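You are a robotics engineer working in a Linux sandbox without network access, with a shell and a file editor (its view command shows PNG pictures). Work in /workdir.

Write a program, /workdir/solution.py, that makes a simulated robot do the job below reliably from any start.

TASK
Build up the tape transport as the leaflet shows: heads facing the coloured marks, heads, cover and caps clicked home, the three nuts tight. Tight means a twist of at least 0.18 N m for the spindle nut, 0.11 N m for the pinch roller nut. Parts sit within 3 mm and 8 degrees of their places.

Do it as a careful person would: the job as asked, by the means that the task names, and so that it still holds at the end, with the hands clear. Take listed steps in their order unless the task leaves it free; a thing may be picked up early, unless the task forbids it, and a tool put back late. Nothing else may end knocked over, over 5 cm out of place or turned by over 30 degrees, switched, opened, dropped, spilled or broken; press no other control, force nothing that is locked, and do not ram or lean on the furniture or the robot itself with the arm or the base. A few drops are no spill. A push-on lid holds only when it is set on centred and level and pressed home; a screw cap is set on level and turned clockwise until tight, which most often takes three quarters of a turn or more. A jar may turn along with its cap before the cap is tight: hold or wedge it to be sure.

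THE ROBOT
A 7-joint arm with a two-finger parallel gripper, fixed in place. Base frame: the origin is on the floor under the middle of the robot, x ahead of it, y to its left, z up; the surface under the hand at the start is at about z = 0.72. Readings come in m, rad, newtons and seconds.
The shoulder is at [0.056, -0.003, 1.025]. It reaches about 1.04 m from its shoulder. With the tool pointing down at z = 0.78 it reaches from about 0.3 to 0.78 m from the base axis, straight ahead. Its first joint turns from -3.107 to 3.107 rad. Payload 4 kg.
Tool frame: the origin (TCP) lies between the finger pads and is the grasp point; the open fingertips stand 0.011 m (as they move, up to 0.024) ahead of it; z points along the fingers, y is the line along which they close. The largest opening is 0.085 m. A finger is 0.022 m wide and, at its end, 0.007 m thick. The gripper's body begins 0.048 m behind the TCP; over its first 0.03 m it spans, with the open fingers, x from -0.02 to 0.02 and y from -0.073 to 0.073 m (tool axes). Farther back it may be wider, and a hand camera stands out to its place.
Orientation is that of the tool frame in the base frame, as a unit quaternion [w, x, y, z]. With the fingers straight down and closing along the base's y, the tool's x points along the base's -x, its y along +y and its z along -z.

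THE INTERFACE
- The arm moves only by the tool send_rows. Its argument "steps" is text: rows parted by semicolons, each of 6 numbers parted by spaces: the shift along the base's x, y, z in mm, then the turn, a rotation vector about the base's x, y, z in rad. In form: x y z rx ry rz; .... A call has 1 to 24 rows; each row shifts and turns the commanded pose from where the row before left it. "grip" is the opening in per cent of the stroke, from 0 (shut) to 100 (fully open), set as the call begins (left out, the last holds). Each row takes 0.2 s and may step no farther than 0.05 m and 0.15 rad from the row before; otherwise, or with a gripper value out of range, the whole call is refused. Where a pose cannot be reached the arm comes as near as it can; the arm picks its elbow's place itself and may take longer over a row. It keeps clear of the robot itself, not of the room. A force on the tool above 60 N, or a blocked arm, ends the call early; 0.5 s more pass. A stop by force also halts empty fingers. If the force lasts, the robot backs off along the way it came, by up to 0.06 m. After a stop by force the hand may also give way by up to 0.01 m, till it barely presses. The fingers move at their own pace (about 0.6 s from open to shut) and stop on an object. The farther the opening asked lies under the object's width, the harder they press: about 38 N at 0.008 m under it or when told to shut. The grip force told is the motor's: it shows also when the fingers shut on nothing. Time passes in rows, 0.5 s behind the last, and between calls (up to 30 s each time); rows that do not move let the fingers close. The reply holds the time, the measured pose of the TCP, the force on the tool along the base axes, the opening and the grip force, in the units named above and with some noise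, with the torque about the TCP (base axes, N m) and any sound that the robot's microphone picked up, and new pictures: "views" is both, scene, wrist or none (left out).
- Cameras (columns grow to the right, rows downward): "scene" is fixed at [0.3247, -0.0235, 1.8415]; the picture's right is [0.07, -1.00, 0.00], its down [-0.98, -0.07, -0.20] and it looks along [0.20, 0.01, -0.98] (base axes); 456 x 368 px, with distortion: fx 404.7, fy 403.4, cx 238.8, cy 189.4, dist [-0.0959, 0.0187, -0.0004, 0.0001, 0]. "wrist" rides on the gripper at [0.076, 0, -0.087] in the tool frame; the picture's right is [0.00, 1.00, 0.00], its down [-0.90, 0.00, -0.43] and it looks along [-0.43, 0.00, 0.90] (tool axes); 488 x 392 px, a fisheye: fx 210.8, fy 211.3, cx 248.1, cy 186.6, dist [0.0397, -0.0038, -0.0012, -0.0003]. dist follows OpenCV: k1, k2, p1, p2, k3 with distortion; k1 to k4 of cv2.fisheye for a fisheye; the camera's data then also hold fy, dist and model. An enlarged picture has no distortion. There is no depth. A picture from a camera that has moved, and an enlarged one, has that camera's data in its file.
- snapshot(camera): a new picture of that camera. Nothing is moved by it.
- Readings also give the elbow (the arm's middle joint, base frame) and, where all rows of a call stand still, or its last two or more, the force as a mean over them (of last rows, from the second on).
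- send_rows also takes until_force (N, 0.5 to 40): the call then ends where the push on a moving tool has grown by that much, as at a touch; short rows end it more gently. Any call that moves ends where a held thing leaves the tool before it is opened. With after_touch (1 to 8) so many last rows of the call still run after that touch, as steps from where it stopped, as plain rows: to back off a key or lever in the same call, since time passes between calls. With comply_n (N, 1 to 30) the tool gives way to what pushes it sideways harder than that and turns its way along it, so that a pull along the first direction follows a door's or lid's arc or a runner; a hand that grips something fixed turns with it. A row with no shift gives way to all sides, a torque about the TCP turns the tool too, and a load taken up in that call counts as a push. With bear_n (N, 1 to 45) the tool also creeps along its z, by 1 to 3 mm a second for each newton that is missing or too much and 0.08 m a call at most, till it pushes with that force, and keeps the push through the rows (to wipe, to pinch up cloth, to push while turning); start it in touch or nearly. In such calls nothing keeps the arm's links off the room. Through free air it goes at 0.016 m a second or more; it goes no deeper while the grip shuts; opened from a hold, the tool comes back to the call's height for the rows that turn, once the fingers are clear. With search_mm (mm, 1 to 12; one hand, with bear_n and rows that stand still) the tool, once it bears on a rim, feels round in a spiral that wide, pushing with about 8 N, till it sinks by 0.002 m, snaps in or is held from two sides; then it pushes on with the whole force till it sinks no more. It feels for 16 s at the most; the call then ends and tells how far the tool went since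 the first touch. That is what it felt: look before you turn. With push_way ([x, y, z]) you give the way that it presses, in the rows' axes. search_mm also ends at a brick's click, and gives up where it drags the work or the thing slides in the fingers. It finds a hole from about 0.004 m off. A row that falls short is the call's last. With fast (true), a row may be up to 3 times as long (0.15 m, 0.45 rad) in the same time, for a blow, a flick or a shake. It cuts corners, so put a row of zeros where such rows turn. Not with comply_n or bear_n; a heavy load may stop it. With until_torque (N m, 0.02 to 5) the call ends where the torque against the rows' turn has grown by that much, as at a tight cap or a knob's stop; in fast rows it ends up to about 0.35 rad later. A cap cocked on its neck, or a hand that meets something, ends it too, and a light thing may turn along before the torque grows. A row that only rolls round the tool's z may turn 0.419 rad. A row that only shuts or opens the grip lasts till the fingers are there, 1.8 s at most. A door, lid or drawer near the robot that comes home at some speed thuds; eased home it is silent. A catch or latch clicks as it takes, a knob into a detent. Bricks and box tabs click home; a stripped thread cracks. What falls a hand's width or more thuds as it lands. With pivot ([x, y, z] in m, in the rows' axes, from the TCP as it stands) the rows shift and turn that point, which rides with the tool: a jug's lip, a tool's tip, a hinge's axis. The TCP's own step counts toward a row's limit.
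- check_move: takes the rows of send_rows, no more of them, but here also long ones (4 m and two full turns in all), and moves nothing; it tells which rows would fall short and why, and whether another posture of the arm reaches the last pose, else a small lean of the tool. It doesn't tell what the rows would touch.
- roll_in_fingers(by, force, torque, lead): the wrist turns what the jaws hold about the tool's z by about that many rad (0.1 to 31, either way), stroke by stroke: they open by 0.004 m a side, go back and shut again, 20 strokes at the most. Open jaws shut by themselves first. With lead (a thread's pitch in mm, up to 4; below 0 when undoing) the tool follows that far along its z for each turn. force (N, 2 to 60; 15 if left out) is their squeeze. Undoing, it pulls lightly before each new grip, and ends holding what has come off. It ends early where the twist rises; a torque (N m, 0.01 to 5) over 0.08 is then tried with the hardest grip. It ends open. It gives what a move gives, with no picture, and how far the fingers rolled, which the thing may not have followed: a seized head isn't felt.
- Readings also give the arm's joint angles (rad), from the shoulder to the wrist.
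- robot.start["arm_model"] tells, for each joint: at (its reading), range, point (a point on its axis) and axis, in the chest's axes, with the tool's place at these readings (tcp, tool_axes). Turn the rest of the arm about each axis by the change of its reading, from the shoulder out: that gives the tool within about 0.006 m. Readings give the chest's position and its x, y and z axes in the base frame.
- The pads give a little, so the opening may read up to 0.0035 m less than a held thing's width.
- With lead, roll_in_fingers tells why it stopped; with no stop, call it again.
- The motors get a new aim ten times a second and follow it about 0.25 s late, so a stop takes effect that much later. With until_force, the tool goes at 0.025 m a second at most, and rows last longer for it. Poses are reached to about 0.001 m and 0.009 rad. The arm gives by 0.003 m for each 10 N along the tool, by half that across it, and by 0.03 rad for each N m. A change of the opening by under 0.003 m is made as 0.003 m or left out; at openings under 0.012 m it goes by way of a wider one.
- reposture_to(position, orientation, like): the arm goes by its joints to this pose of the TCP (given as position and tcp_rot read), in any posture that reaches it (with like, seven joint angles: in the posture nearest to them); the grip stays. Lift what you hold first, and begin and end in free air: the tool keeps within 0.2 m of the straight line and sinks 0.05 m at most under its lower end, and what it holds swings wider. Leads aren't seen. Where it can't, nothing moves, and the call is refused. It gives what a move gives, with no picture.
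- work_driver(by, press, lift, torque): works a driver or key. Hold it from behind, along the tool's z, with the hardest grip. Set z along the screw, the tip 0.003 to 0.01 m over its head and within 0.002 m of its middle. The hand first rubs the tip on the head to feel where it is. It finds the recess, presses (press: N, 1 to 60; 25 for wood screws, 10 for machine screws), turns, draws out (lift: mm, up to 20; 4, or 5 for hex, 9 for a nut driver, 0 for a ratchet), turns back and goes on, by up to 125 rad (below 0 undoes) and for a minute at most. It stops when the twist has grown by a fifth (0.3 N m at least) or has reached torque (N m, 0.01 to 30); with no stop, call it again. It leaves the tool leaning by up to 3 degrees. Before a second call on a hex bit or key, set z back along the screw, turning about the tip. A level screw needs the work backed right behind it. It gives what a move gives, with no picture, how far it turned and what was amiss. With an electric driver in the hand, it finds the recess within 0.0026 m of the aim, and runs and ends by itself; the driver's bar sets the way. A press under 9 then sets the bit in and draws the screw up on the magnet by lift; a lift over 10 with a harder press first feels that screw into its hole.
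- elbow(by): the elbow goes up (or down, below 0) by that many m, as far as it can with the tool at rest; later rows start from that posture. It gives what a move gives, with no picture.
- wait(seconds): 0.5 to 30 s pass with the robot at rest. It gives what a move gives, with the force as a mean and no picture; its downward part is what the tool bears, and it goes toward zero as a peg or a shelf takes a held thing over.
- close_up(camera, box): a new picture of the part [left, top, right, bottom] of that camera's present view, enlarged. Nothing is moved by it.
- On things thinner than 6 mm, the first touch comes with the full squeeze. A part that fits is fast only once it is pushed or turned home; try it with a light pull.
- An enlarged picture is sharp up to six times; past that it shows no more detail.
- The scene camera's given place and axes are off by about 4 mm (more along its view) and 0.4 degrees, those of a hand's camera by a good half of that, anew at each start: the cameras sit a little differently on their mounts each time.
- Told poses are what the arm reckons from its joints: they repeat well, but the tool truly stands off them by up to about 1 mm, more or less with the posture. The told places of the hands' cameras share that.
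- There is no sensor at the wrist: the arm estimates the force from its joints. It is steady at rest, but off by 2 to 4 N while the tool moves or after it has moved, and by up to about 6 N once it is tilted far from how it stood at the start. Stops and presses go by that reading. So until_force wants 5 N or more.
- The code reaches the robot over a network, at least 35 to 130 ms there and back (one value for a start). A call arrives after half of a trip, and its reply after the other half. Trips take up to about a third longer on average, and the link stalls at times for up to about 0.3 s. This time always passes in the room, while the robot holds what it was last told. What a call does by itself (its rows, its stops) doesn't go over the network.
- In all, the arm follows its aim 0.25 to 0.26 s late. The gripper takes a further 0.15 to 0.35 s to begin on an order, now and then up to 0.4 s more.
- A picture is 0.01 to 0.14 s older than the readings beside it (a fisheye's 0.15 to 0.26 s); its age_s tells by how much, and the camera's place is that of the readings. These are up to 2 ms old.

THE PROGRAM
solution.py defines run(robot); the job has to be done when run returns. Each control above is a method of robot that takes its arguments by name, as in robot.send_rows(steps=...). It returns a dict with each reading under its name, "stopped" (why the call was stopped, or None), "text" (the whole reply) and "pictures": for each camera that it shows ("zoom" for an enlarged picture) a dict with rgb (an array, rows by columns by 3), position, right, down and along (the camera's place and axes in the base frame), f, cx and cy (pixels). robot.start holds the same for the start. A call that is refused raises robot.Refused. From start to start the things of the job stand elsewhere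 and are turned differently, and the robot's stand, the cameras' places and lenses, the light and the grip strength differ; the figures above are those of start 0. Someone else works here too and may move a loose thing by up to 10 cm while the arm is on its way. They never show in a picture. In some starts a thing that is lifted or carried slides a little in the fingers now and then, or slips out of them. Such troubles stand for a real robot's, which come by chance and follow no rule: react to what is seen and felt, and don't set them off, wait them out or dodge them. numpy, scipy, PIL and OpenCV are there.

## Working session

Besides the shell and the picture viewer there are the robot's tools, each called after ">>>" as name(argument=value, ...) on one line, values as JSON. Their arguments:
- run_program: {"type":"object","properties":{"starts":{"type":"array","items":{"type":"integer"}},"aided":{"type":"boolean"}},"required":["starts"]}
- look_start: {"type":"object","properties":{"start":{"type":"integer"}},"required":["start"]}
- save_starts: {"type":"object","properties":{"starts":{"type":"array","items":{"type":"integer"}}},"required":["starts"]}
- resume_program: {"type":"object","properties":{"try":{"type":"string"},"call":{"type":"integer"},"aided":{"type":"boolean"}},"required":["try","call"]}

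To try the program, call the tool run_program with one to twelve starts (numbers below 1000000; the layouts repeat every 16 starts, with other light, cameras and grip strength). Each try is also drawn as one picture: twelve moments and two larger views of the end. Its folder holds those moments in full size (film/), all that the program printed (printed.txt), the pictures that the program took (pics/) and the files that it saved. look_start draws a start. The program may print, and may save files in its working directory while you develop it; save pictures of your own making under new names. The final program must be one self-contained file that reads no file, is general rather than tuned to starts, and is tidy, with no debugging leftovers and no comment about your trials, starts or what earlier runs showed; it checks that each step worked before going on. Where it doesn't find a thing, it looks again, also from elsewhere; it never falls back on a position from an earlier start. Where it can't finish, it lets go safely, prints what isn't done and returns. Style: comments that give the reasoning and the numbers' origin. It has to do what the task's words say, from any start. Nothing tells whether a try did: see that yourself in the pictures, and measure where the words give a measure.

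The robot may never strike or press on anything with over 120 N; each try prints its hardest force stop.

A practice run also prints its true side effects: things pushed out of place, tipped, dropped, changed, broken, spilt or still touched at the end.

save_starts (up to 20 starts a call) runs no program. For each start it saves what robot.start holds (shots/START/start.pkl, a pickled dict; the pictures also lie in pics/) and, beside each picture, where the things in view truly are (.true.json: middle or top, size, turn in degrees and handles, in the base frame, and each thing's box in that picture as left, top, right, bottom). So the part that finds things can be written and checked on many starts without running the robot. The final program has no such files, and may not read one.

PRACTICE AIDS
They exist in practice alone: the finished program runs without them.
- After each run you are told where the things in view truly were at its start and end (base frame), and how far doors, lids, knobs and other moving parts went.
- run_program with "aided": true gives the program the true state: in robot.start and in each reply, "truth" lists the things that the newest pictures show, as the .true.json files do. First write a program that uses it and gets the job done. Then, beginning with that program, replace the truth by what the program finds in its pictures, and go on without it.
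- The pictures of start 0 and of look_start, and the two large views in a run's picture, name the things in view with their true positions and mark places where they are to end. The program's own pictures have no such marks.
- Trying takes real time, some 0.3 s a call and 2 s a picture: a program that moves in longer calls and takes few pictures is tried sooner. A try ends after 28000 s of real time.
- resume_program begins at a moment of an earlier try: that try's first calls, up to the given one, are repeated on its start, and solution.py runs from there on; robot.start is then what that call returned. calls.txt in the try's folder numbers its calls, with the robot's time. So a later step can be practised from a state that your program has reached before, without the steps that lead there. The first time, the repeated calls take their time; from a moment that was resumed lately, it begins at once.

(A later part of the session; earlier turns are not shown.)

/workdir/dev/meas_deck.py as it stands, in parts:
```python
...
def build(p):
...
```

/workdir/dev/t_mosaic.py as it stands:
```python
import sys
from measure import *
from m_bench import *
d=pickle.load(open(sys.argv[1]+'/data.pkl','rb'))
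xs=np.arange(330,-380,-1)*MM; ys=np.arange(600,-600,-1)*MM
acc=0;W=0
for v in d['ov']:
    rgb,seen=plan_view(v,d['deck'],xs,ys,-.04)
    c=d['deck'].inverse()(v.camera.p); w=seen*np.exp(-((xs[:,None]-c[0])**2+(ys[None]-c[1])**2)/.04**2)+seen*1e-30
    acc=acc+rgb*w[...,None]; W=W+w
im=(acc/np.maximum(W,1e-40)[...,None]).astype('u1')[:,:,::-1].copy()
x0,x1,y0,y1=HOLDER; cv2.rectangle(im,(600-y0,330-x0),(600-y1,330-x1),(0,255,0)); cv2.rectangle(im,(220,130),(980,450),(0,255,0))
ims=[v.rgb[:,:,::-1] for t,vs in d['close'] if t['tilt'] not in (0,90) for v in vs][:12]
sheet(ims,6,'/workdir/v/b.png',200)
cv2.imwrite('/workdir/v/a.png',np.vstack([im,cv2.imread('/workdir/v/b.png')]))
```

View /workdir/v/a.png

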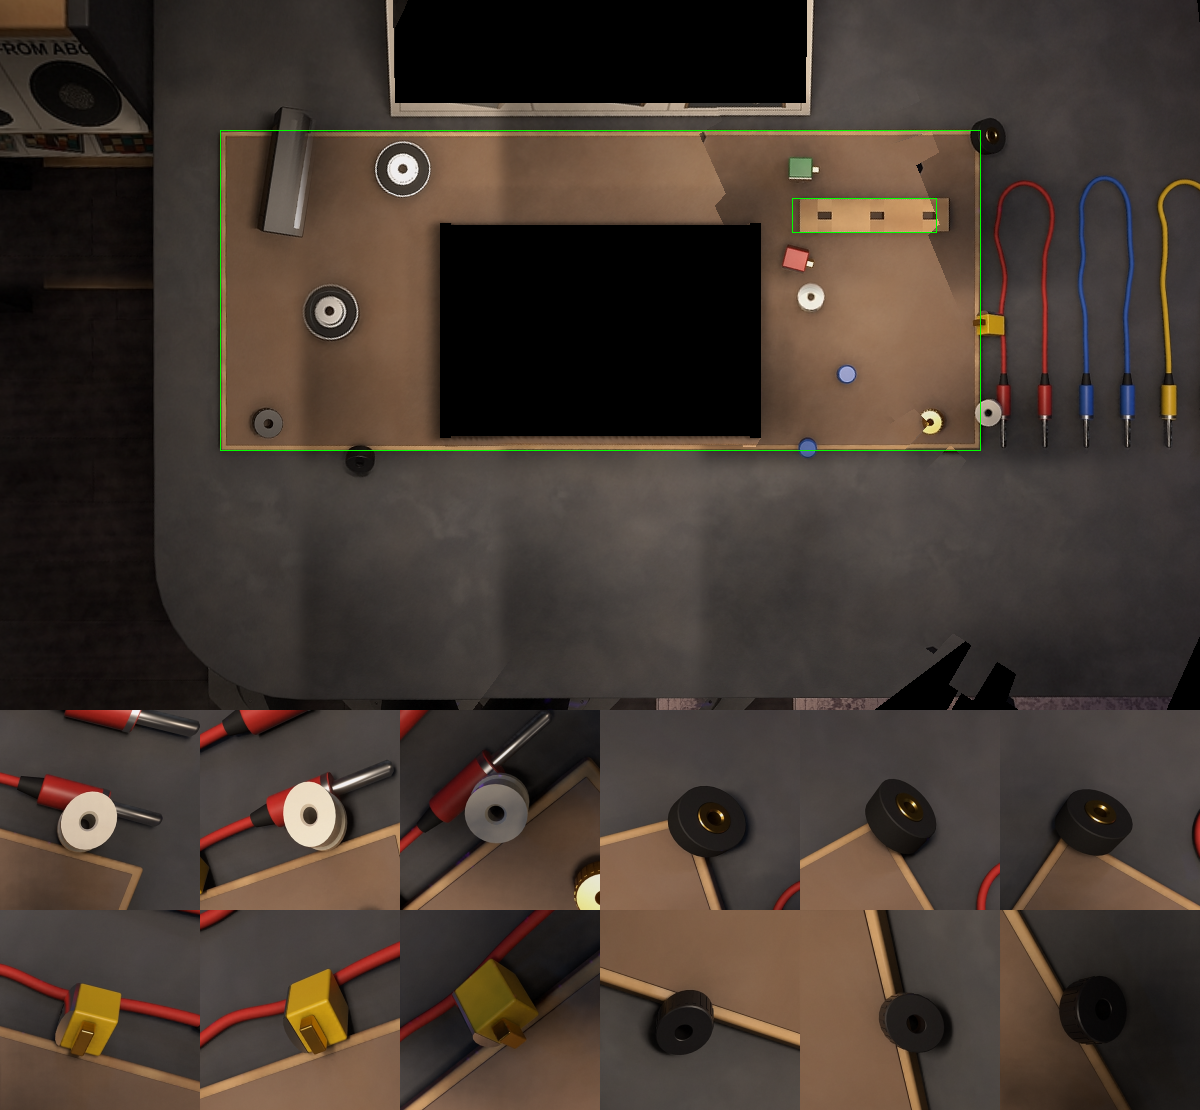

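>>> run_program(starts=[0,2,3,5,7,8,10,11,12,13,14,15], aided=true)

```text
start 0: the program ran to its end; ended at 183 s after 128 calls; force stops 0; side effects: none; picture: runs/009_start0/film.png
truly, at the start (base frame, m): reel table middle [0.648, 0.327, 0.74], turned 32.0 degrees; guide roller middle [0.678, -0.303, 0.74], turned -179.0 degrees; reel table middle [0.596, 0.435, 0.736], turned -166.0 degrees; guide roller middle [0.816, -0.245, 0.74], turned -68.0 degrees; pinch roller middle [0.646, -0.252, 0.74], turned -8.0 degrees; erase head middle [0.67, -0.162, 0.741], turned -79.0 degrees; record head middle [0.498, -0.351, 0.729], turned -98.0 degrees; play head middle [0.809, -0.046, 0.741], turned -101.0 degrees; head cover middle [0.742, 0.408, 0.745], turned -109.0 degrees; spindle nut middle [0.543, 0.248, 0.738], turned 127.0 degrees; roller cap middle [0.505, -0.151, 0.738], turned 51.0 degrees; spindle nut middle [0.422, 0.38, 0.727], turned -29.0 degrees; roller cap middle [0.43, -0.213, 0.726], turned 91.0 degrees; pinch roller nut middle [0.53, -0.311, 0.738], turned 88.0 degrees; red synthesiser plug middle [0.541, -0.364, 0.727], turned -90.0 degrees; red synthesiser plug middle [0.541, -0.406, 0.727], turned -90.0 degrees
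truly, at the end (base frame, m): reel table middle [0.648, 0.327, 0.74], turned 32.0 degrees; guide roller middle [0.678, -0.303, 0.74], turned -179.0 degrees; reel table middle [0.596, 0.435, 0.736], turned -166.0 degrees; guide roller middle [0.816, -0.245, 0.74], turned -68.0 degrees; pinch roller middle [0.646, -0.252, 0.74], turned -8.0 degrees; erase head middle [0.573, -0.146, 0.741], turned -84.0 degrees; record head middle [0.498, -0.351, 0.729], turned -98.0 degrees; play head middle [0.809, -0.046, 0.741], turned -101.0 degrees; head cover middle [0.742, 0.408, 0.745], turned -109.0 degrees; spindle nut middle [0.543, 0.248, 0.738], turned 127.0 degrees; roller cap middle [0.505, -0.151, 0.738], turned 51.0 degrees; spindle nut middle [0.422, 0.38, 0.727], turned -29.0 degrees; roller cap middle [0.43, -0.213, 0.726], turned 91.0 degrees; pinch roller nut middle [0.53, -0.311, 0.738], turned 88.0 degrees
[0.6232 0.0396 0.7725] [ 0.001   0.0022 -0.0024] [-0.0006 -0.0001 -0.0018]

start 2: the program crashed; ended at 115 s after 78 calls; force stops 0; side effects: none; picture: runs/009_start2/film.png
truly, at the start (base frame, m): reel table middle [0.76, 0.427, 0.74], turned 88.0 degrees; guide roller middle [0.619, -0.216, 0.74], turned -44.0 degrees; reel table middle [0.55, 0.481, 0.736], turned -52.0 degrees; guide roller middle [0.572, -0.3, 0.734], turned 171.0 degrees; pinch roller middle [0.754, -0.258, 0.74], turned 3.0 degrees; erase head middle [0.732, -0.007, 0.741], turned 101.0 degrees; record head middle [0.756, -0.206, 0.741], turned 172.0 degrees; play head middle [0.642, -0.136, 0.741], turned 2.0 degrees; head cover middle [0.698, 0.365, 0.746], turned -90.0 degrees; spindle nut middle [0.548, 0.363, 0.738], turned -5.0 degrees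; roller cap middle [0.513, -0.21, 0.738], turned 62.0 degrees; spindle nut middle [0.491, 0.399, 0.738], turned -171.0 degrees; roller cap middle [0.315, -0.159, 0.726], turned -164.0 degrees; pinch roller nut middle [0.391, -0.112, 0.727], turned 144.0 degrees; tape transport middle [0.573, 0.09, 0.767], turned -90.0 degrees; brown work board middle [0.613, 0.09, 0.731], turned -90.0 degrees
truly, at the end (base frame, m): guide roller middle [0.619, -0.216, 0.74], turned -44.0 degrees; reel table middle [0.55, 0.481, 0.736], turned -52.0 degrees; guide roller middle [0.572, -0.3, 0.734], turned 171.0 degrees; pinch roller middle [0.754, -0.258, 0.74], turned 3.0 degrees; erase head middle [0.732, -0.007, 0.741], turned 101.0 degrees; record head middle [0.756, -0.206, 0.741], turned 172.0 degrees; play head middle [0.642, -0.136, 0.741], turned 2.0 degrees; spindle nut middle [0.548, 0.363, 0.738], turned -5.0 degrees; roller cap middle [0.513, -0.21, 0.738], turned 62.0 degrees; spindle nut middle [0.491, 0.399, 0.738], turned -171.0 degrees; roller cap middle [0.315, -0.159, 0.726], turned -164.0 degrees; pinch roller nut middle [0.391, -0.112, 0.727], turned 144.0 degrees; red synthesiser plug middle [0.491, -0.314, 0.727], turned -90.0 degrees; red synthesiser plug middle [0.491, -0.356, 0.727], turned -90.0 degrees; blue synthesiser plug middle [0.491, -0.398, 0.727], turned -90.0 degrees; tape transport middle [0.573, 0.09, 0.767], turned -90.0 degrees
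[0.5734 0.0898 0.7725] [-0.0007  0.0013 -0.002 ] [-0.0018 -0.0026 -0.0004]
Traceback (most recent call last):
  File "solution.py", line 18, in run
    close.append((t,b.close_views(np.array(t['centre']),t['size'][0]*.55)))
                    ~~~~~~~~~~~~~^^^^^^^^^^^^^^^^^^^^^^^^^^^^^^^^^^^^^^^^
  File "/workdir/dev/m_bench.py", line 150, in close_views
    return [self.look_from(point, offset, radius + 0.025, 0.06) for offset in offsets]
            ~~~~~~~~~~~~~~^^^^^^^^^^^^^^^^^^^^^^^^^^^^^^^^^^^^^
  File "/workdir/dev/m_bench.py", line 112, in look_from
    raise Setback("no place to look from")
m_arm.Setback: no place to look from

start 3: the program crashed; ended at 30 s after 13 calls; force stops 0; side effects: none; picture: runs/009_start3/film.png
truly, at the start (base frame, m): reel table middle [0.779, 0.307, 0.738], turned 118.0 degrees; guide roller middle [0.743, -0.331, 0.74], turned 38.0 degrees; reel table middle [0.594, 0.332, 0.74], turned -31.0 degrees; guide roller middle [0.685, -0.332, 0.74], turned -114.0 degrees; pinch roller middle [0.591, -0.231, 0.74], turned 88.0 degrees; erase head middle [0.752, 0.084, 0.741], turned -46.0 degrees; record head middle [0.687, -0.286, 0.749], turned -90.0 degrees; play head middle [0.609, -0.163, 0.741], turned 104.0 degrees; head cover middle [0.68, 0.417, 0.744], turned -88.0 degrees; spindle nut middle [0.345, 0.179, 0.727], turned 142.0 degrees; roller cap middle [0.495, -0.209, 0.738], turned 155.0 degrees; spindle nut middle [0.48, 0.373, 0.738], turned 127.0 degrees; roller cap middle [0.472, -0.292, 0.738], turned -50.0 degrees; pinch roller nut middle [0.438, -0.226, 0.727], turned -177.0 degrees; tape transport middle [0.573, 0.04, 0.767], turned -90.0 degrees; brown work board middle [0.613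, 0.04, 0.731], turned -90.0 degrees
truly, at the end (base frame, m): reel table middle [0.779, 0.307, 0.738], turned 118.0 degrees; guide roller middle [0.743, -0.331, 0.74], turned 38.0 degrees; reel table middle [0.594, 0.332, 0.74], turned -31.0 degrees; guide roller middle [0.685, -0.332, 0.74], turned -114.0 degrees; pinch roller middle [0.591, -0.231, 0.74], turned 88.0 degrees; erase head middle [0.752, 0.084, 0.741], turned -46.0 degrees; record head middle [0.687, -0.286, 0.749], turned -90.0 degrees; play head middle [0.609, -0.163, 0.741], turned 104.0 degrees; spindle nut middle [0.345, 0.179, 0.727], turned 142.0 degrees; roller cap middle [0.495, -0.209, 0.738], turned 155.0 degrees; spindle nut middle [0.48, 0.373, 0.738], turned 127.0 degrees; roller cap middle [0.472, -0.292, 0.738], turned -50.0 degrees; pinch roller nut middle [0.438, -0.226, 0.727], turned -177.0 degrees; tape transport middle [0.573, 0.04, 0.767], turned -90.0 degrees; brown work board middle [0.613, 0.04, 0.731], turned -90.0 degrees; tape transport leaflet middle [0.886, 0.04, 0.853], turned -90.0 degrees
Traceback (most recent call last):
  File "solution.py", line 11, in run
    b.find_deck()
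    ~~~~~~~~~~~^^
  File "/workdir/dev/m_bench.py", line 135, in find_deck
    raise Setback("the deck doesn't match its pictures")
m_arm.Setback: the deck doesn't match its pictures

start 5: the program crashed; ended at 33 s after 14 calls; force stops 0; side effects: none; picture: runs/009_start5/film.png
truly, at the start (base frame, m): reel table middle [0.512, 0.474, 0.739], turned 103.0 degrees; guide roller middle [0.577, -0.281, 0.74], turned -145.0 degrees; reel table middle [0.694, 0.349, 0.74], turned -92.0 degrees; guide roller middle [0.653, -0.183, 0.74], turned -90.0 degrees; pinch roller middle [0.792, -0.281, 0.74], turned -19.0 degrees; erase head middle [0.789, -0.002, 0.741], turned 72.0 degrees; record head middle [0.811, -0.2, 0.741], turned -117.0 degrees; play head middle [0.784, -0.094, 0.741], turned -61.0 degrees; head cover middle [0.786, 0.427, 0.746], turned -79.0 degrees; spindle nut middle [0.469, 0.33, 0.727], turned -67.0 degrees; roller cap middle [0.435, -0.231, 0.726], turned -84.0 degrees; spindle nut middle [0.527, 0.397, 0.738], turned 17.0 degrees; roller cap middle [0.519, -0.103, 0.738], turned 147.0 degrees; pinch roller nut middle [0.49, -0.146, 0.727], turned 77.0 degrees
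truly, at the end (base frame, m): reel table middle [0.512, 0.474, 0.739], turned 103.0 degrees; guide roller middle [0.577, -0.281, 0.74], turned -145.0 degrees; reel table middle [0.694, 0.349, 0.74], turned -92.0 degrees; guide roller middle [0.653, -0.183, 0.74], turned -90.0 degrees; pinch roller middle [0.792, -0.281, 0.74], turned -19.0 degrees; erase head middle [0.789, -0.002, 0.741], turned 72.0 degrees; record head middle [0.811, -0.2, 0.741], turned -117.0 degrees; play head middle [0.784, -0.094, 0.741], turned -61.0 degrees; head cover middle [0.786, 0.427, 0.746], turned -79.0 degrees; spindle nut middle [0.469, 0.33, 0.727], turned -67.0 degrees; roller cap middle [0.435, -0.231, 0.726], turned -84.0 degrees; spindle nut middle [0.527, 0.397, 0.738], turned 17.0 degrees; roller cap middle [0.519, -0.103, 0.738], turned 147.0 degrees; pinch roller nut middle [0.49, -0.146, 0.727], turned 77.0 degrees; tape transport middle [0.623, 0.09, 0.767], turned -90.0 degrees; brown work board middle [0.663, 0.09, 0.731], turned -90.0 degrees
Traceback (most recent call last):
  File "solution.py", line 11, in run
    b.find_deck()
    ~~~~~~~~~~~^^
  File "/workdir/dev/m_bench.py", line 135, in find_deck
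    raise Setback("the deck doesn't match its pictures")
m_arm.Setback: the deck doesn't match its pictures

start 7: the program ran to its end; ended at 178 s after 128 calls; force stops 0; side effects: none; picture: runs/009_start7/film.png
truly, at the start (base frame, m): reel table middle [0.613, 0.268, 0.74], turned -90.0 degrees; guide roller middle [0.653, -0.256, 0.74], turned -57.0 degrees; reel table middle [0.601, 0.383, 0.74], turned -122.0 degrees; guide roller middle [0.71, -0.336, 0.74], turned 138.0 degrees; pinch roller middle [0.596, -0.206, 0.74], turned -101.0 degrees; erase head middle [0.758, -0.16, 0.741], turned -109.0 degrees; record head middle [0.767, -0.292, 0.741], turned -60.0 degrees; play head middle [0.745, 0.003, 0.741], turned -42.0 degrees; head cover middle [0.753, 0.324, 0.746], turned 95.0 degrees; spindle nut middle [0.455, 0.266, 0.738], turned 149.0 degrees; roller cap middle [0.512, -0.258, 0.738], turned 127.0 degrees; spindle nut middle [0.513, 0.396, 0.738], turned 150.0 degrees; roller cap middle [0.463, -0.233, 0.738], turned 47.0 degrees; pinch roller nut middle [0.349, -0.28, 0.727], turned 137.0 degrees; red synthesiser plug middle [0.491, -0.364, 0.727], turned -90.0 degrees; red synthesiser plug middle [0.491, -0.406, 0.727], turned -90.0 degrees
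truly, at the end (base frame, m): reel table middle [0.613, 0.268, 0.74], turned -90.0 degrees; guide roller middle [0.653, -0.256, 0.74], turned -57.0 degrees; reel table middle [0.601, 0.383, 0.74], turned -122.0 degrees; guide roller middle [0.71, -0.336, 0.74], turned 138.0 degrees; pinch roller middle [0.596, -0.206, 0.74], turned -101.0 degrees; erase head middle [0.758, -0.16, 0.741], turned -109.0 degrees; record head middle [0.767, -0.292, 0.741], turned -60.0 degrees; play head middle [0.745, 0.003, 0.741], turned -42.0 degrees; head cover middle [0.753, 0.324, 0.746], turned 95.0 degrees; spindle nut middle [0.455, 0.266, 0.738], turned 149.0 degrees; roller cap middle [0.512, -0.258, 0.738], turned 127.0 degrees; spindle nut middle [0.513, 0.396, 0.738], turned 150.0 degrees; roller cap middle [0.463, -0.233, 0.738], turned 47.0 degrees; pinch roller nut middle [0.349, -0.28, 0.727], turned 137.0 degrees; tape transport middle [0.573, 0.04, 0.767], turned -90.0 degrees; brown work board middle [0.613, 0.04, 0.731], turned -90.0 degrees
[0.5736 0.0395 0.7724] [-0.0005 -0.0013 -0.0022] [-0.0005 -0.0021  0.0021]

start 8: the program ran to its end; ended at 187 s after 130 calls; force stops 0; side effects: none; picture: runs/009_start8/film.png
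truly, at the start (base frame, m): reel table middle [0.604, 0.425, 0.739], turned 58.0 degrees; guide roller middle [0.603, -0.17, 0.74], turned -90.0 degrees; reel table middle [0.456, 0.436, 0.735], turned -140.0 degrees; guide roller middle [0.596, -0.279, 0.74], turned 10.0 degrees; pinch roller middle [0.693, -0.337, 0.74], turned -127.0 degrees; erase head middle [0.643, -0.162, 0.741], turned -162.0 degrees; record head middle [0.748, -0.293, 0.741], turned -82.0 degrees; play head middle [0.714, -0.025, 0.741], turned -128.0 degrees; head cover middle [0.709, 0.379, 0.746], turned -78.0 degrees; spindle nut middle [0.401, 0.248, 0.727], turned 14.0 degrees; roller cap middle [0.396, -0.168, 0.726], turned -160.0 degrees; spindle nut middle [0.586, 0.25, 0.738], turned 175.0 degrees; roller cap middle [0.528, -0.281, 0.738], turned -34.0 degrees; pinch roller nut middle [0.444, -0.26, 0.732], turned -160.0 degrees; tape transport middle [0.573, 0.04, 0.767], turned -90.0 degrees; brown work board middle [0.613, 0.04, 0.731], turned -90.0 degrees
truly, at the end (base frame, m): reel table middle [0.604, 0.425, 0.739], turned 58.0 degrees; guide roller middle [0.603, -0.17, 0.74], turned -90.0 degrees; reel table middle [0.456, 0.436, 0.735], turned -140.0 degrees; guide roller middle [0.596, -0.279, 0.74], turned 10.0 degrees; pinch roller middle [0.693, -0.337, 0.74], turned -127.0 degrees; head cover middle [0.709, 0.379, 0.746], turned -78.0 degrees; spindle nut middle [0.401, 0.248, 0.727], turned 14.0 degrees; roller cap middle [0.396, -0.168, 0.726], turned -160.0 degrees; spindle nut middle [0.586, 0.25, 0.738], turned 175.0 degrees; roller cap middle [0.528, -0.281, 0.738], turned -34.0 degrees; pinch roller nut middle [0.444, -0.26, 0.732], turned -160.0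 degrees
[0.5727 0.0391 0.7723] [ 0.0001  0.0026 -0.0024] [ 0.0029 -0.0009 -0.0001]

start 10: the program ran to its end; ended at 180 s after 129 calls; force stops 0; side effects: none; picture: runs/009_start10/film.png
truly, at the start (base frame, m): reel table middle [0.613, 0.468, 0.74], turned -90.0 degrees; guide roller middle [0.667, -0.153, 0.732], turned -146.0 degrees; reel table middle [0.606, 0.631, 0.736], turned -39.0 degrees; guide roller middle [0.796, -0.111, 0.732], turned -93.0 degrees; pinch roller middle [0.552, -0.148, 0.738], turned -100.0 degrees; erase head middle [0.717, 0.217, 0.741], turned -12.0 degrees; record head middle [0.625, -0.096, 0.741], turned -147.0 degrees; play head middle [0.74, 0.056, 0.741], turned -47.0 degrees; head cover middle [0.718, 0.491, 0.746], turned -87.0 degrees; spindle nut middle [0.445, 0.461, 0.734], turned -78.0 degrees; roller cap middle [0.47, -0.034, 0.738], turned -75.0 degrees; spindle nut middle [0.49, 0.578, 0.738], turned -173.0 degrees; roller cap middle [0.44, -0.106, 0.726], turned -113.0 degrees; pinch roller nut middle [0.524, 0.004, 0.738], turned 55.0 degrees; red synthesiser plug middle [0.491, -0.164, 0.727], turned -90.0 degrees; red synthesiser plug middle [0.491, -0.206, 0.727], turned -90.0 degrees
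truly, at the end (base frame, m): reel table middle [0.613, 0.468, 0.74], turned -90.0 degrees; reel table middle [0.606, 0.631, 0.736], turned -39.0 degrees; pinch roller middle [0.552, -0.148, 0.738], turned -100.0 degrees; erase head middle [0.717, 0.217, 0.741], turned -12.0 degrees; play head middle [0.74, 0.056, 0.741], turned -47.0 degrees; head cover middle [0.718, 0.491, 0.746], turned -87.0 degrees; spindle nut middle [0.445, 0.461, 0.734], turned -78.0 degrees; roller cap middle [0.47, -0.034, 0.738], turned -75.0 degrees; spindle nut middle [0.49, 0.578, 0.738], turned -173.0 degrees; roller cap middle [0.44, -0.106, 0.726], turned -113.0 degrees; pinch roller nut middle [0.524, 0.004, 0.738], turned 55.0 degrees; tape transport middle [0.573, 0.24, 0.767], turned -90.0 degrees; brown work board middle [0.613, 0.24, 0.731], turned -90.0 degrees
[0.5722 0.2395 0.7725] [-0.0003  0.0018 -0.0016] [0.0004 0.0002 0.0007]

start 11: the program ran to its end; ended at 183 s after 128 calls; force stops 0; side effects: none; picture: runs/009_start11/film.png
truly, at the start (base frame, m): reel table middle [0.613, 0.268, 0.74], turned -90.0 degrees; guide roller middle [0.497, -0.353, 0.736], turned 167.0 degrees; reel table middle [0.594, 0.436, 0.736], turned 175.0 degrees; guide roller middle [0.443, -0.332, 0.734], turned 133.0 degrees; pinch roller middle [0.591, -0.304, 0.74], turned 125.0 degrees; erase head middle [0.62, -0.185, 0.741], turned 72.0 degrees; record head middle [0.731, -0.307, 0.741], turned -70.0 degrees; play head middle [0.74, -0.175, 0.741], turned -20.0 degrees; head cover middle [0.717, 0.327, 0.746], turned 106.0 degrees; spindle nut middle [0.442, 0.279, 0.733], turned 11.0 degrees; roller cap middle [0.476, -0.177, 0.738], turned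 -118.0 degrees; spindle nut middle [0.554, 0.352, 0.738], turned 153.0 degrees; roller cap middle [0.424, -0.256, 0.726], turned 180.0 degrees; pinch roller nut middle [0.554, -0.18, 0.738], turned -1.0 degrees; tape transport middle [0.573, 0.04, 0.767], turned -90.0 degrees; brown work board middle [0.613, 0.04, 0.731], turned -90.0 degrees
truly, at the end (base frame, m): reel table middle [0.613, 0.268, 0.74], turned -90.0 degrees; guide roller middle [0.497, -0.353, 0.736], turned 167.0 degrees; reel table middle [0.594, 0.436, 0.736], turned 175.0 degrees; guide roller middle [0.443, -0.332, 0.734], turned 133.0 degrees; pinch roller middle [0.591, -0.304, 0.74], turned 125.0 degrees; erase head middle [0.62, -0.185, 0.741], turned 72.0 degrees; record head middle [0.731, -0.307, 0.741], turned -70.0 degrees; play head middle [0.74, -0.175, 0.741], turned -20.0 degrees; head cover middle [0.717, 0.327, 0.746], turned 106.0 degrees; spindle nut middle [0.442, 0.279, 0.733], turned 11.0 degrees; roller cap middle [0.476, -0.177, 0.738], turned -118.0 degrees; spindle nut middle [0.554, 0.352, 0.738], turned 153.0 degrees; roller cap middle [0.424, -0.256, 0.726], turned 180.0 degrees; pinch roller nut middle [0.554, -0.18, 0.738], turned -1.0 degrees; tape transport middle [0.573, 0.04, 0.767], turned -90.0 degrees; brown work board middle [0.613, 0.04, 0.731], turned -90.0 degrees
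[0.5733 0.0388 0.7721] [-0.0011  0.0022 -0.0019] [-0.0005  0.0001  0.0009]

start 12: the program crashed; ended at 31 s after 14 calls; force stops 0; side effects: none; picture: runs/009_start12/film.png
truly, at the start (base frame, m): reel table middle [0.64, 0.358, 0.74], turned 143.0 degrees; guide roller middle [0.603, -0.07, 0.74], turned -90.0 degrees; reel table middle [0.669, 0.527, 0.738], turned -175.0 degrees; guide roller middle [0.73, -0.191, 0.74], turned -39.0 degrees; pinch roller middle [0.629, -0.15, 0.74], turned 111.0 degrees; erase head middle [0.76, -0.018, 0.741], turned 97.0 degrees; record head middle [0.465, -0.236, 0.741], turned -87.0 degrees; play head middle [0.795, -0.131, 0.731], turned -2.0 degrees; head cover middle [0.779, 0.426, 0.744], turned 161.0 degrees; spindle nut middle [0.55, 0.378, 0.738], turned -5.0 degrees; roller cap middle [0.335, -0.135, 0.726], turned 30.0 degrees; spindle nut middle [0.44, 0.491, 0.732], turned 44.0 degrees; roller cap middle [0.44, -0.17, 0.726], turned 110.0 degrees; pinch roller nut middle [0.378, -0.084, 0.727], turned 174.0 degrees; tape transport middle [0.573, 0.14, 0.767], turned -90.0 degrees; brown work board middle [0.613, 0.14, 0.731], turned -90.0 degrees
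truly, at the end (base frame, m): reel table middle [0.64, 0.358, 0.74], turned 143.0 degrees; guide roller middle [0.603, -0.07, 0.74], turned -90.0 degrees; reel table middle [0.669, 0.527, 0.738], turned -175.0 degrees; guide roller middle [0.73, -0.191, 0.74], turned -39.0 degrees; pinch roller middle [0.629, -0.15, 0.74], turned 111.0 degrees; erase head middle [0.76, -0.018, 0.741], turned 97.0 degrees; record head middle [0.465, -0.236, 0.741], turned -87.0 degrees; play head middle [0.795, -0.131, 0.731], turned -2.0 degrees; head cover middle [0.779, 0.426, 0.744], turned 161.0 degrees; spindle nut middle [0.55, 0.378, 0.738], turned -5.0 degrees; roller cap middle [0.335, -0.135, 0.726], turned 30.0 degrees; spindle nut middle [0.44, 0.491, 0.732], turned 44.0 degrees; roller cap middle [0.44, -0.17, 0.726], turned 110.0 degrees; pinch roller nut middle [0.378, -0.084, 0.727], turned 174.0 degrees; tape transport middle [0.573, 0.14, 0.767], turned -90.0 degrees; brown work board middle [0.613, 0.14, 0.731], turned -90.0 degrees
Traceback (most recent call last):
  File "solution.py", line 11, in run
    b.find_deck()
    ~~~~~~~~~~~^^
  File "/workdir/dev/m_bench.py", line 135, in find_deck
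    raise Setback("the deck doesn't match its pictures")
m_arm.Setback: the deck doesn't match its pictures

start 13: the program crashed; ended at 31 s after 14 calls; force stops 0; side effects: none; picture: runs/009_start13/film.png
truly, at the start (base frame, m): reel table middle [0.612, 0.446, 0.74], turned 3.0 degrees; guide roller middle [0.481, -0.183, 0.74], turned 62.0 degrees; reel table middle [0.596, 0.562, 0.74], turned 20.0 degrees; guide roller middle [0.783, -0.118, 0.734], turned 124.0 degrees; pinch roller middle [0.574, -0.178, 0.74], turned 16.0 degrees; erase head middle [0.717, 0.105, 0.741], turned 79.0 degrees; record head middle [0.654, -0.172, 0.741], turned 133.0 degrees; play head middle [0.726, 0.0, 0.741], turned -77.0 degrees; head cover middle [0.731, 0.43, 0.746], turned -111.0 degrees; spindle nut middle [0.551, 0.391, 0.738], turned -151.0 degrees; roller cap middle [0.455, -0.041, 0.738], turned -61.0 degrees; spindle nut middle [0.47, 0.499, 0.738], turned 22.0 degrees; roller cap middle [0.459, -0.119, 0.738], turned -163.0 degrees; pinch roller nut middle [0.499, -0.049, 0.738], turned 144.0 degrees; tape transport middle [0.573, 0.19, 0.767], turned -90.0 degrees; brown work board middle [0.613, 0.19, 0.731], turned -90.0 degrees
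truly, at the end (base frame, m): reel table middle [0.612, 0.446, 0.74], turned 3.0 degrees; guide roller middle [0.481, -0.183, 0.74], turned 62.0 degrees; reel table middle [0.596, 0.562, 0.74], turned 20.0 degrees; guide roller middle [0.783, -0.118, 0.734], turned 124.0 degrees; pinch roller middle [0.574, -0.178, 0.74], turned 16.0 degrees; erase head middle [0.717, 0.105, 0.741], turned 79.0 degrees; record head middle [0.654, -0.172, 0.741], turned 133.0 degrees; play head middle [0.726, 0.0, 0.741], turned -77.0 degrees; head cover middle [0.731, 0.43, 0.746], turned -111.0 degrees; spindle nut middle [0.551, 0.391, 0.738], turned -151.0 degrees; roller cap middle [0.455, -0.041, 0.738], turned -61.0 degrees; spindle nut middle [0.47, 0.499, 0.738], turned 22.0 degrees; roller cap middle [0.459, -0.119, 0.738], turned -163.0 degrees; pinch roller nut middle [0.499, -0.049, 0.738], turned 144.0 degrees; tape transport middle [0.573, 0.19, 0.767], turned -90.0 degrees; brown work board middle [0.613, 0.19, 0.731], turned -90.0 degrees
Traceback (most recent call last):
  File "solution.py", line 11, in run
    b.find_deck()
    ~~~~~~~~~~~^^
  File "/workdir/dev/m_bench.py", line 135, in find_deck
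    raise Setback("the deck doesn't match its pictures")
m_arm.Setback: the deck doesn't match its pictures

start 14: the program ran to its end; ended at 182 s after 130 calls; force stops 0; side effects: none; picture: runs/009_start14/film.png
truly, at the start (base frame, m): reel table middle [0.613, 0.468, 0.74], turned -90.0 degrees; guide roller middle [0.599, -0.15, 0.734], turned -60.0 degrees; reel table middle [0.626, 0.596, 0.74], turned 115.0 degrees; guide roller middle [0.541, -0.15, 0.734], turned -27.0 degrees; pinch roller middle [0.655, -0.153, 0.735], turned -125.0 degrees; erase head middle [0.75, -0.009, 0.741], turned -140.0 degrees; record head middle [0.748, -0.089, 0.741], turned -103.0 degrees; play head middle [0.659, -0.006, 0.741], turned 7.0 degrees; head cover middle [0.714, 0.487, 0.746], turned 136.0 degrees; spindle nut middle [0.547, 0.498, 0.738], turned -39.0 degrees; roller cap middle [0.481, -0.114, 0.738], turned -6.0 degrees; spindle nut middle [0.56, 0.559, 0.738], turned -89.0 degrees; roller cap middle [0.462, 0.042, 0.738], turned 87.0 degrees; pinch roller nut middle [0.56, 0.028, 0.738], turned -77.0 degrees; tape transport middle [0.573, 0.24, 0.767], turned -90.0 degrees; brown work board middle [0.613, 0.24, 0.731], turned -90.0 degrees
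truly, at the end (base frame, m): reel table middle [0.613, 0.468, 0.74], turned -90.0 degrees; guide roller middle [0.599, -0.15, 0.734], turned -60.0 degrees; reel table middle [0.626, 0.596, 0.74], turned 115.0 degrees; guide roller middle [0.541, -0.15, 0.734], turned -27.0 degrees; pinch roller middle [0.655, -0.153, 0.735], turned -125.0 degrees; erase head middle [0.75, -0.009, 0.741], turned -140.0 degrees; record head middle [0.748, -0.089, 0.741], turned -103.0 degrees; play head middle [0.659, -0.006, 0.741], turned 7.0 degrees; head cover middle [0.714, 0.487, 0.746], turned 136.0 degrees; spindle nut middle [0.547, 0.498, 0.738], turned -39.0 degrees; roller cap middle [0.481, -0.114, 0.738], turned -6.0 degrees; spindle nut middle [0.56, 0.559, 0.738], turned -89.0 degrees; roller cap middle [0.462, 0.042, 0.738], turned 87.0 degrees; pinch roller nut middle [0.56, 0.028, 0.738], turned -77.0 degrees; tape transport middle [0.573, 0.24, 0.767], turned -90.0 degrees; brown work board middle [0.613, 0.24, 0.731], turned -90.0 degrees
[0.5739 0.2403 0.7725] [ 0.0007  0.0008 -0.0015] [0.0002 0.     0.0007]

start 15: the program crashed; ended at 26 s after 12 calls; force stops 0; side effects: none; picture: runs/009_start15/film.png
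truly, at the start (base frame, m): reel table middle [0.663, 0.368, 0.74], turned -90.0 degrees; guide roller middle [0.646, -0.117, 0.74], turned -93.0 degrees; reel table middle [0.648, 0.471, 0.74], turned 46.0 degrees; guide roller middle [0.668, -0.206, 0.74], turned -135.0 degrees; pinch roller middle [0.786, -0.147, 0.74], turned -59.0 degrees; erase head middle [0.711, -0.051, 0.741], turned -24.0 degrees; record head middle [0.557, -0.249, 0.736], turned -90.0 degrees; play head middle [0.768, -0.044, 0.741], turned 97.0 degrees; head cover middle [0.839, 0.433, 0.743], turned 8.0 degrees; spindle nut middle [0.515, 0.384, 0.738], turned -134.0 degrees; roller cap middle [0.489, -0.18, 0.726], turned 58.0 degrees; spindle nut middle [0.492, 0.493, 0.733], turned -131.0 degrees; roller cap middle [0.507, -0.102, 0.738], turned -58.0 degrees; pinch roller nut middle [0.608, -0.184, 0.738], turned -53.0 degrees; tape transport middle [0.623, 0.14, 0.767], turned -90.0 degrees; red synthesiser plug middle [0.541, -0.266, 0.727], turned -90.0 degrees
truly, at the end (base frame, m): reel table middle [0.663, 0.368, 0.74], turned -90.0 degrees; guide roller middle [0.646, -0.117, 0.74], turned -93.0 degrees; reel table middle [0.648, 0.471, 0.74], turned 46.0 degrees; guide roller middle [0.668, -0.206, 0.74], turned -135.0 degrees; pinch roller middle [0.786, -0.147, 0.74], turned -59.0 degrees; erase head middle [0.711, -0.051, 0.741], turned -24.0 degrees; record head middle [0.557, -0.249, 0.736], turned -90.0 degrees; play head middle [0.768, -0.044, 0.741], turned 97.0 degrees; head cover middle [0.839, 0.433, 0.743], turned 8.0 degrees; spindle nut middle [0.515, 0.384, 0.738], turned -134.0 degrees; roller cap middle [0.489, -0.18, 0.726], turned 58.0 degrees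; spindle nut middle [0.492, 0.493, 0.733], turned -131.0 degrees; roller cap middle [0.507, -0.102, 0.738], turned -58.0 degrees; pinch roller nut middle [0.608, -0.184, 0.738], turned -53.0 degrees; tape transport middle [0.623, 0.14, 0.767], turned -90.0 degrees; brown work board middle [0.663, 0.14, 0.731], turned -90.0 degrees
Traceback (most recent call last):
  File "solution.py", line 11, in run
    b.find_deck()
    ~~~~~~~~~~~^^
  File "/workdir/dev/m_bench.py", line 135, in find_deck
    raise Setback("the deck doesn't match its pictures")
m_arm.Setback: the deck doesn't match its pictures
```

```bash
cd /workdir; ls runs/*/data.pkl | tr '\n' ' '
```

```text
runs/008_start1/data.pkl runs/009_start0/data.pkl runs/009_start10/data.pkl runs/009_start11/data.pkl runs/009_start14/data.pkl runs/009_start7/data.pkl runs/009_start8/data.pkl 
```

```bash
cd /workdir; ls; ls dev; wc -l dev/*.py; ls runs
```

```text
dev
pics
runs
shots
solution.py
start0
v
__pycache__
base.py
collect.py
deck.pkl
deck2.pkl
eyes.pkl
m_arm.py
m_bench.py
m_fit.py
m_geom.py
m_model.py
m_view.py
meas_deck.py
meas_deck2.py
meas_parts.py
meas_parts2.py
measure.py
ortho.py
sheet.py
t_hand.py
t_mosaic.py
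tap.py
   62 dev/base.py
   20 dev/collect.py
  101 dev/m_arm.py
  153 dev/m_bench.py
  105 dev/m_fit.py
  157 dev/m_geom.py
  114 dev/m_model.py
   93 dev/m_view.py
   28 dev/meas_deck.py
   10 dev/meas_deck2.py
    5 dev/meas_parts.py
   53 dev/meas_parts2.py
   52 dev/measure.py
   22 dev/ortho.py
   15 dev/sheet.py
   15 dev/t_hand.py
   15 dev/t_mosaic.py
   18 dev/tap.py
 1038 total
002_start1
003_start0
004_start0
005_start0
006_start2
007_start6
008_start1
009_start0
009_start10
009_start11
009_start12
009_start13
009_start14
009_start15
009_start2
009_start3
009_start5
009_start7
009_start8
```

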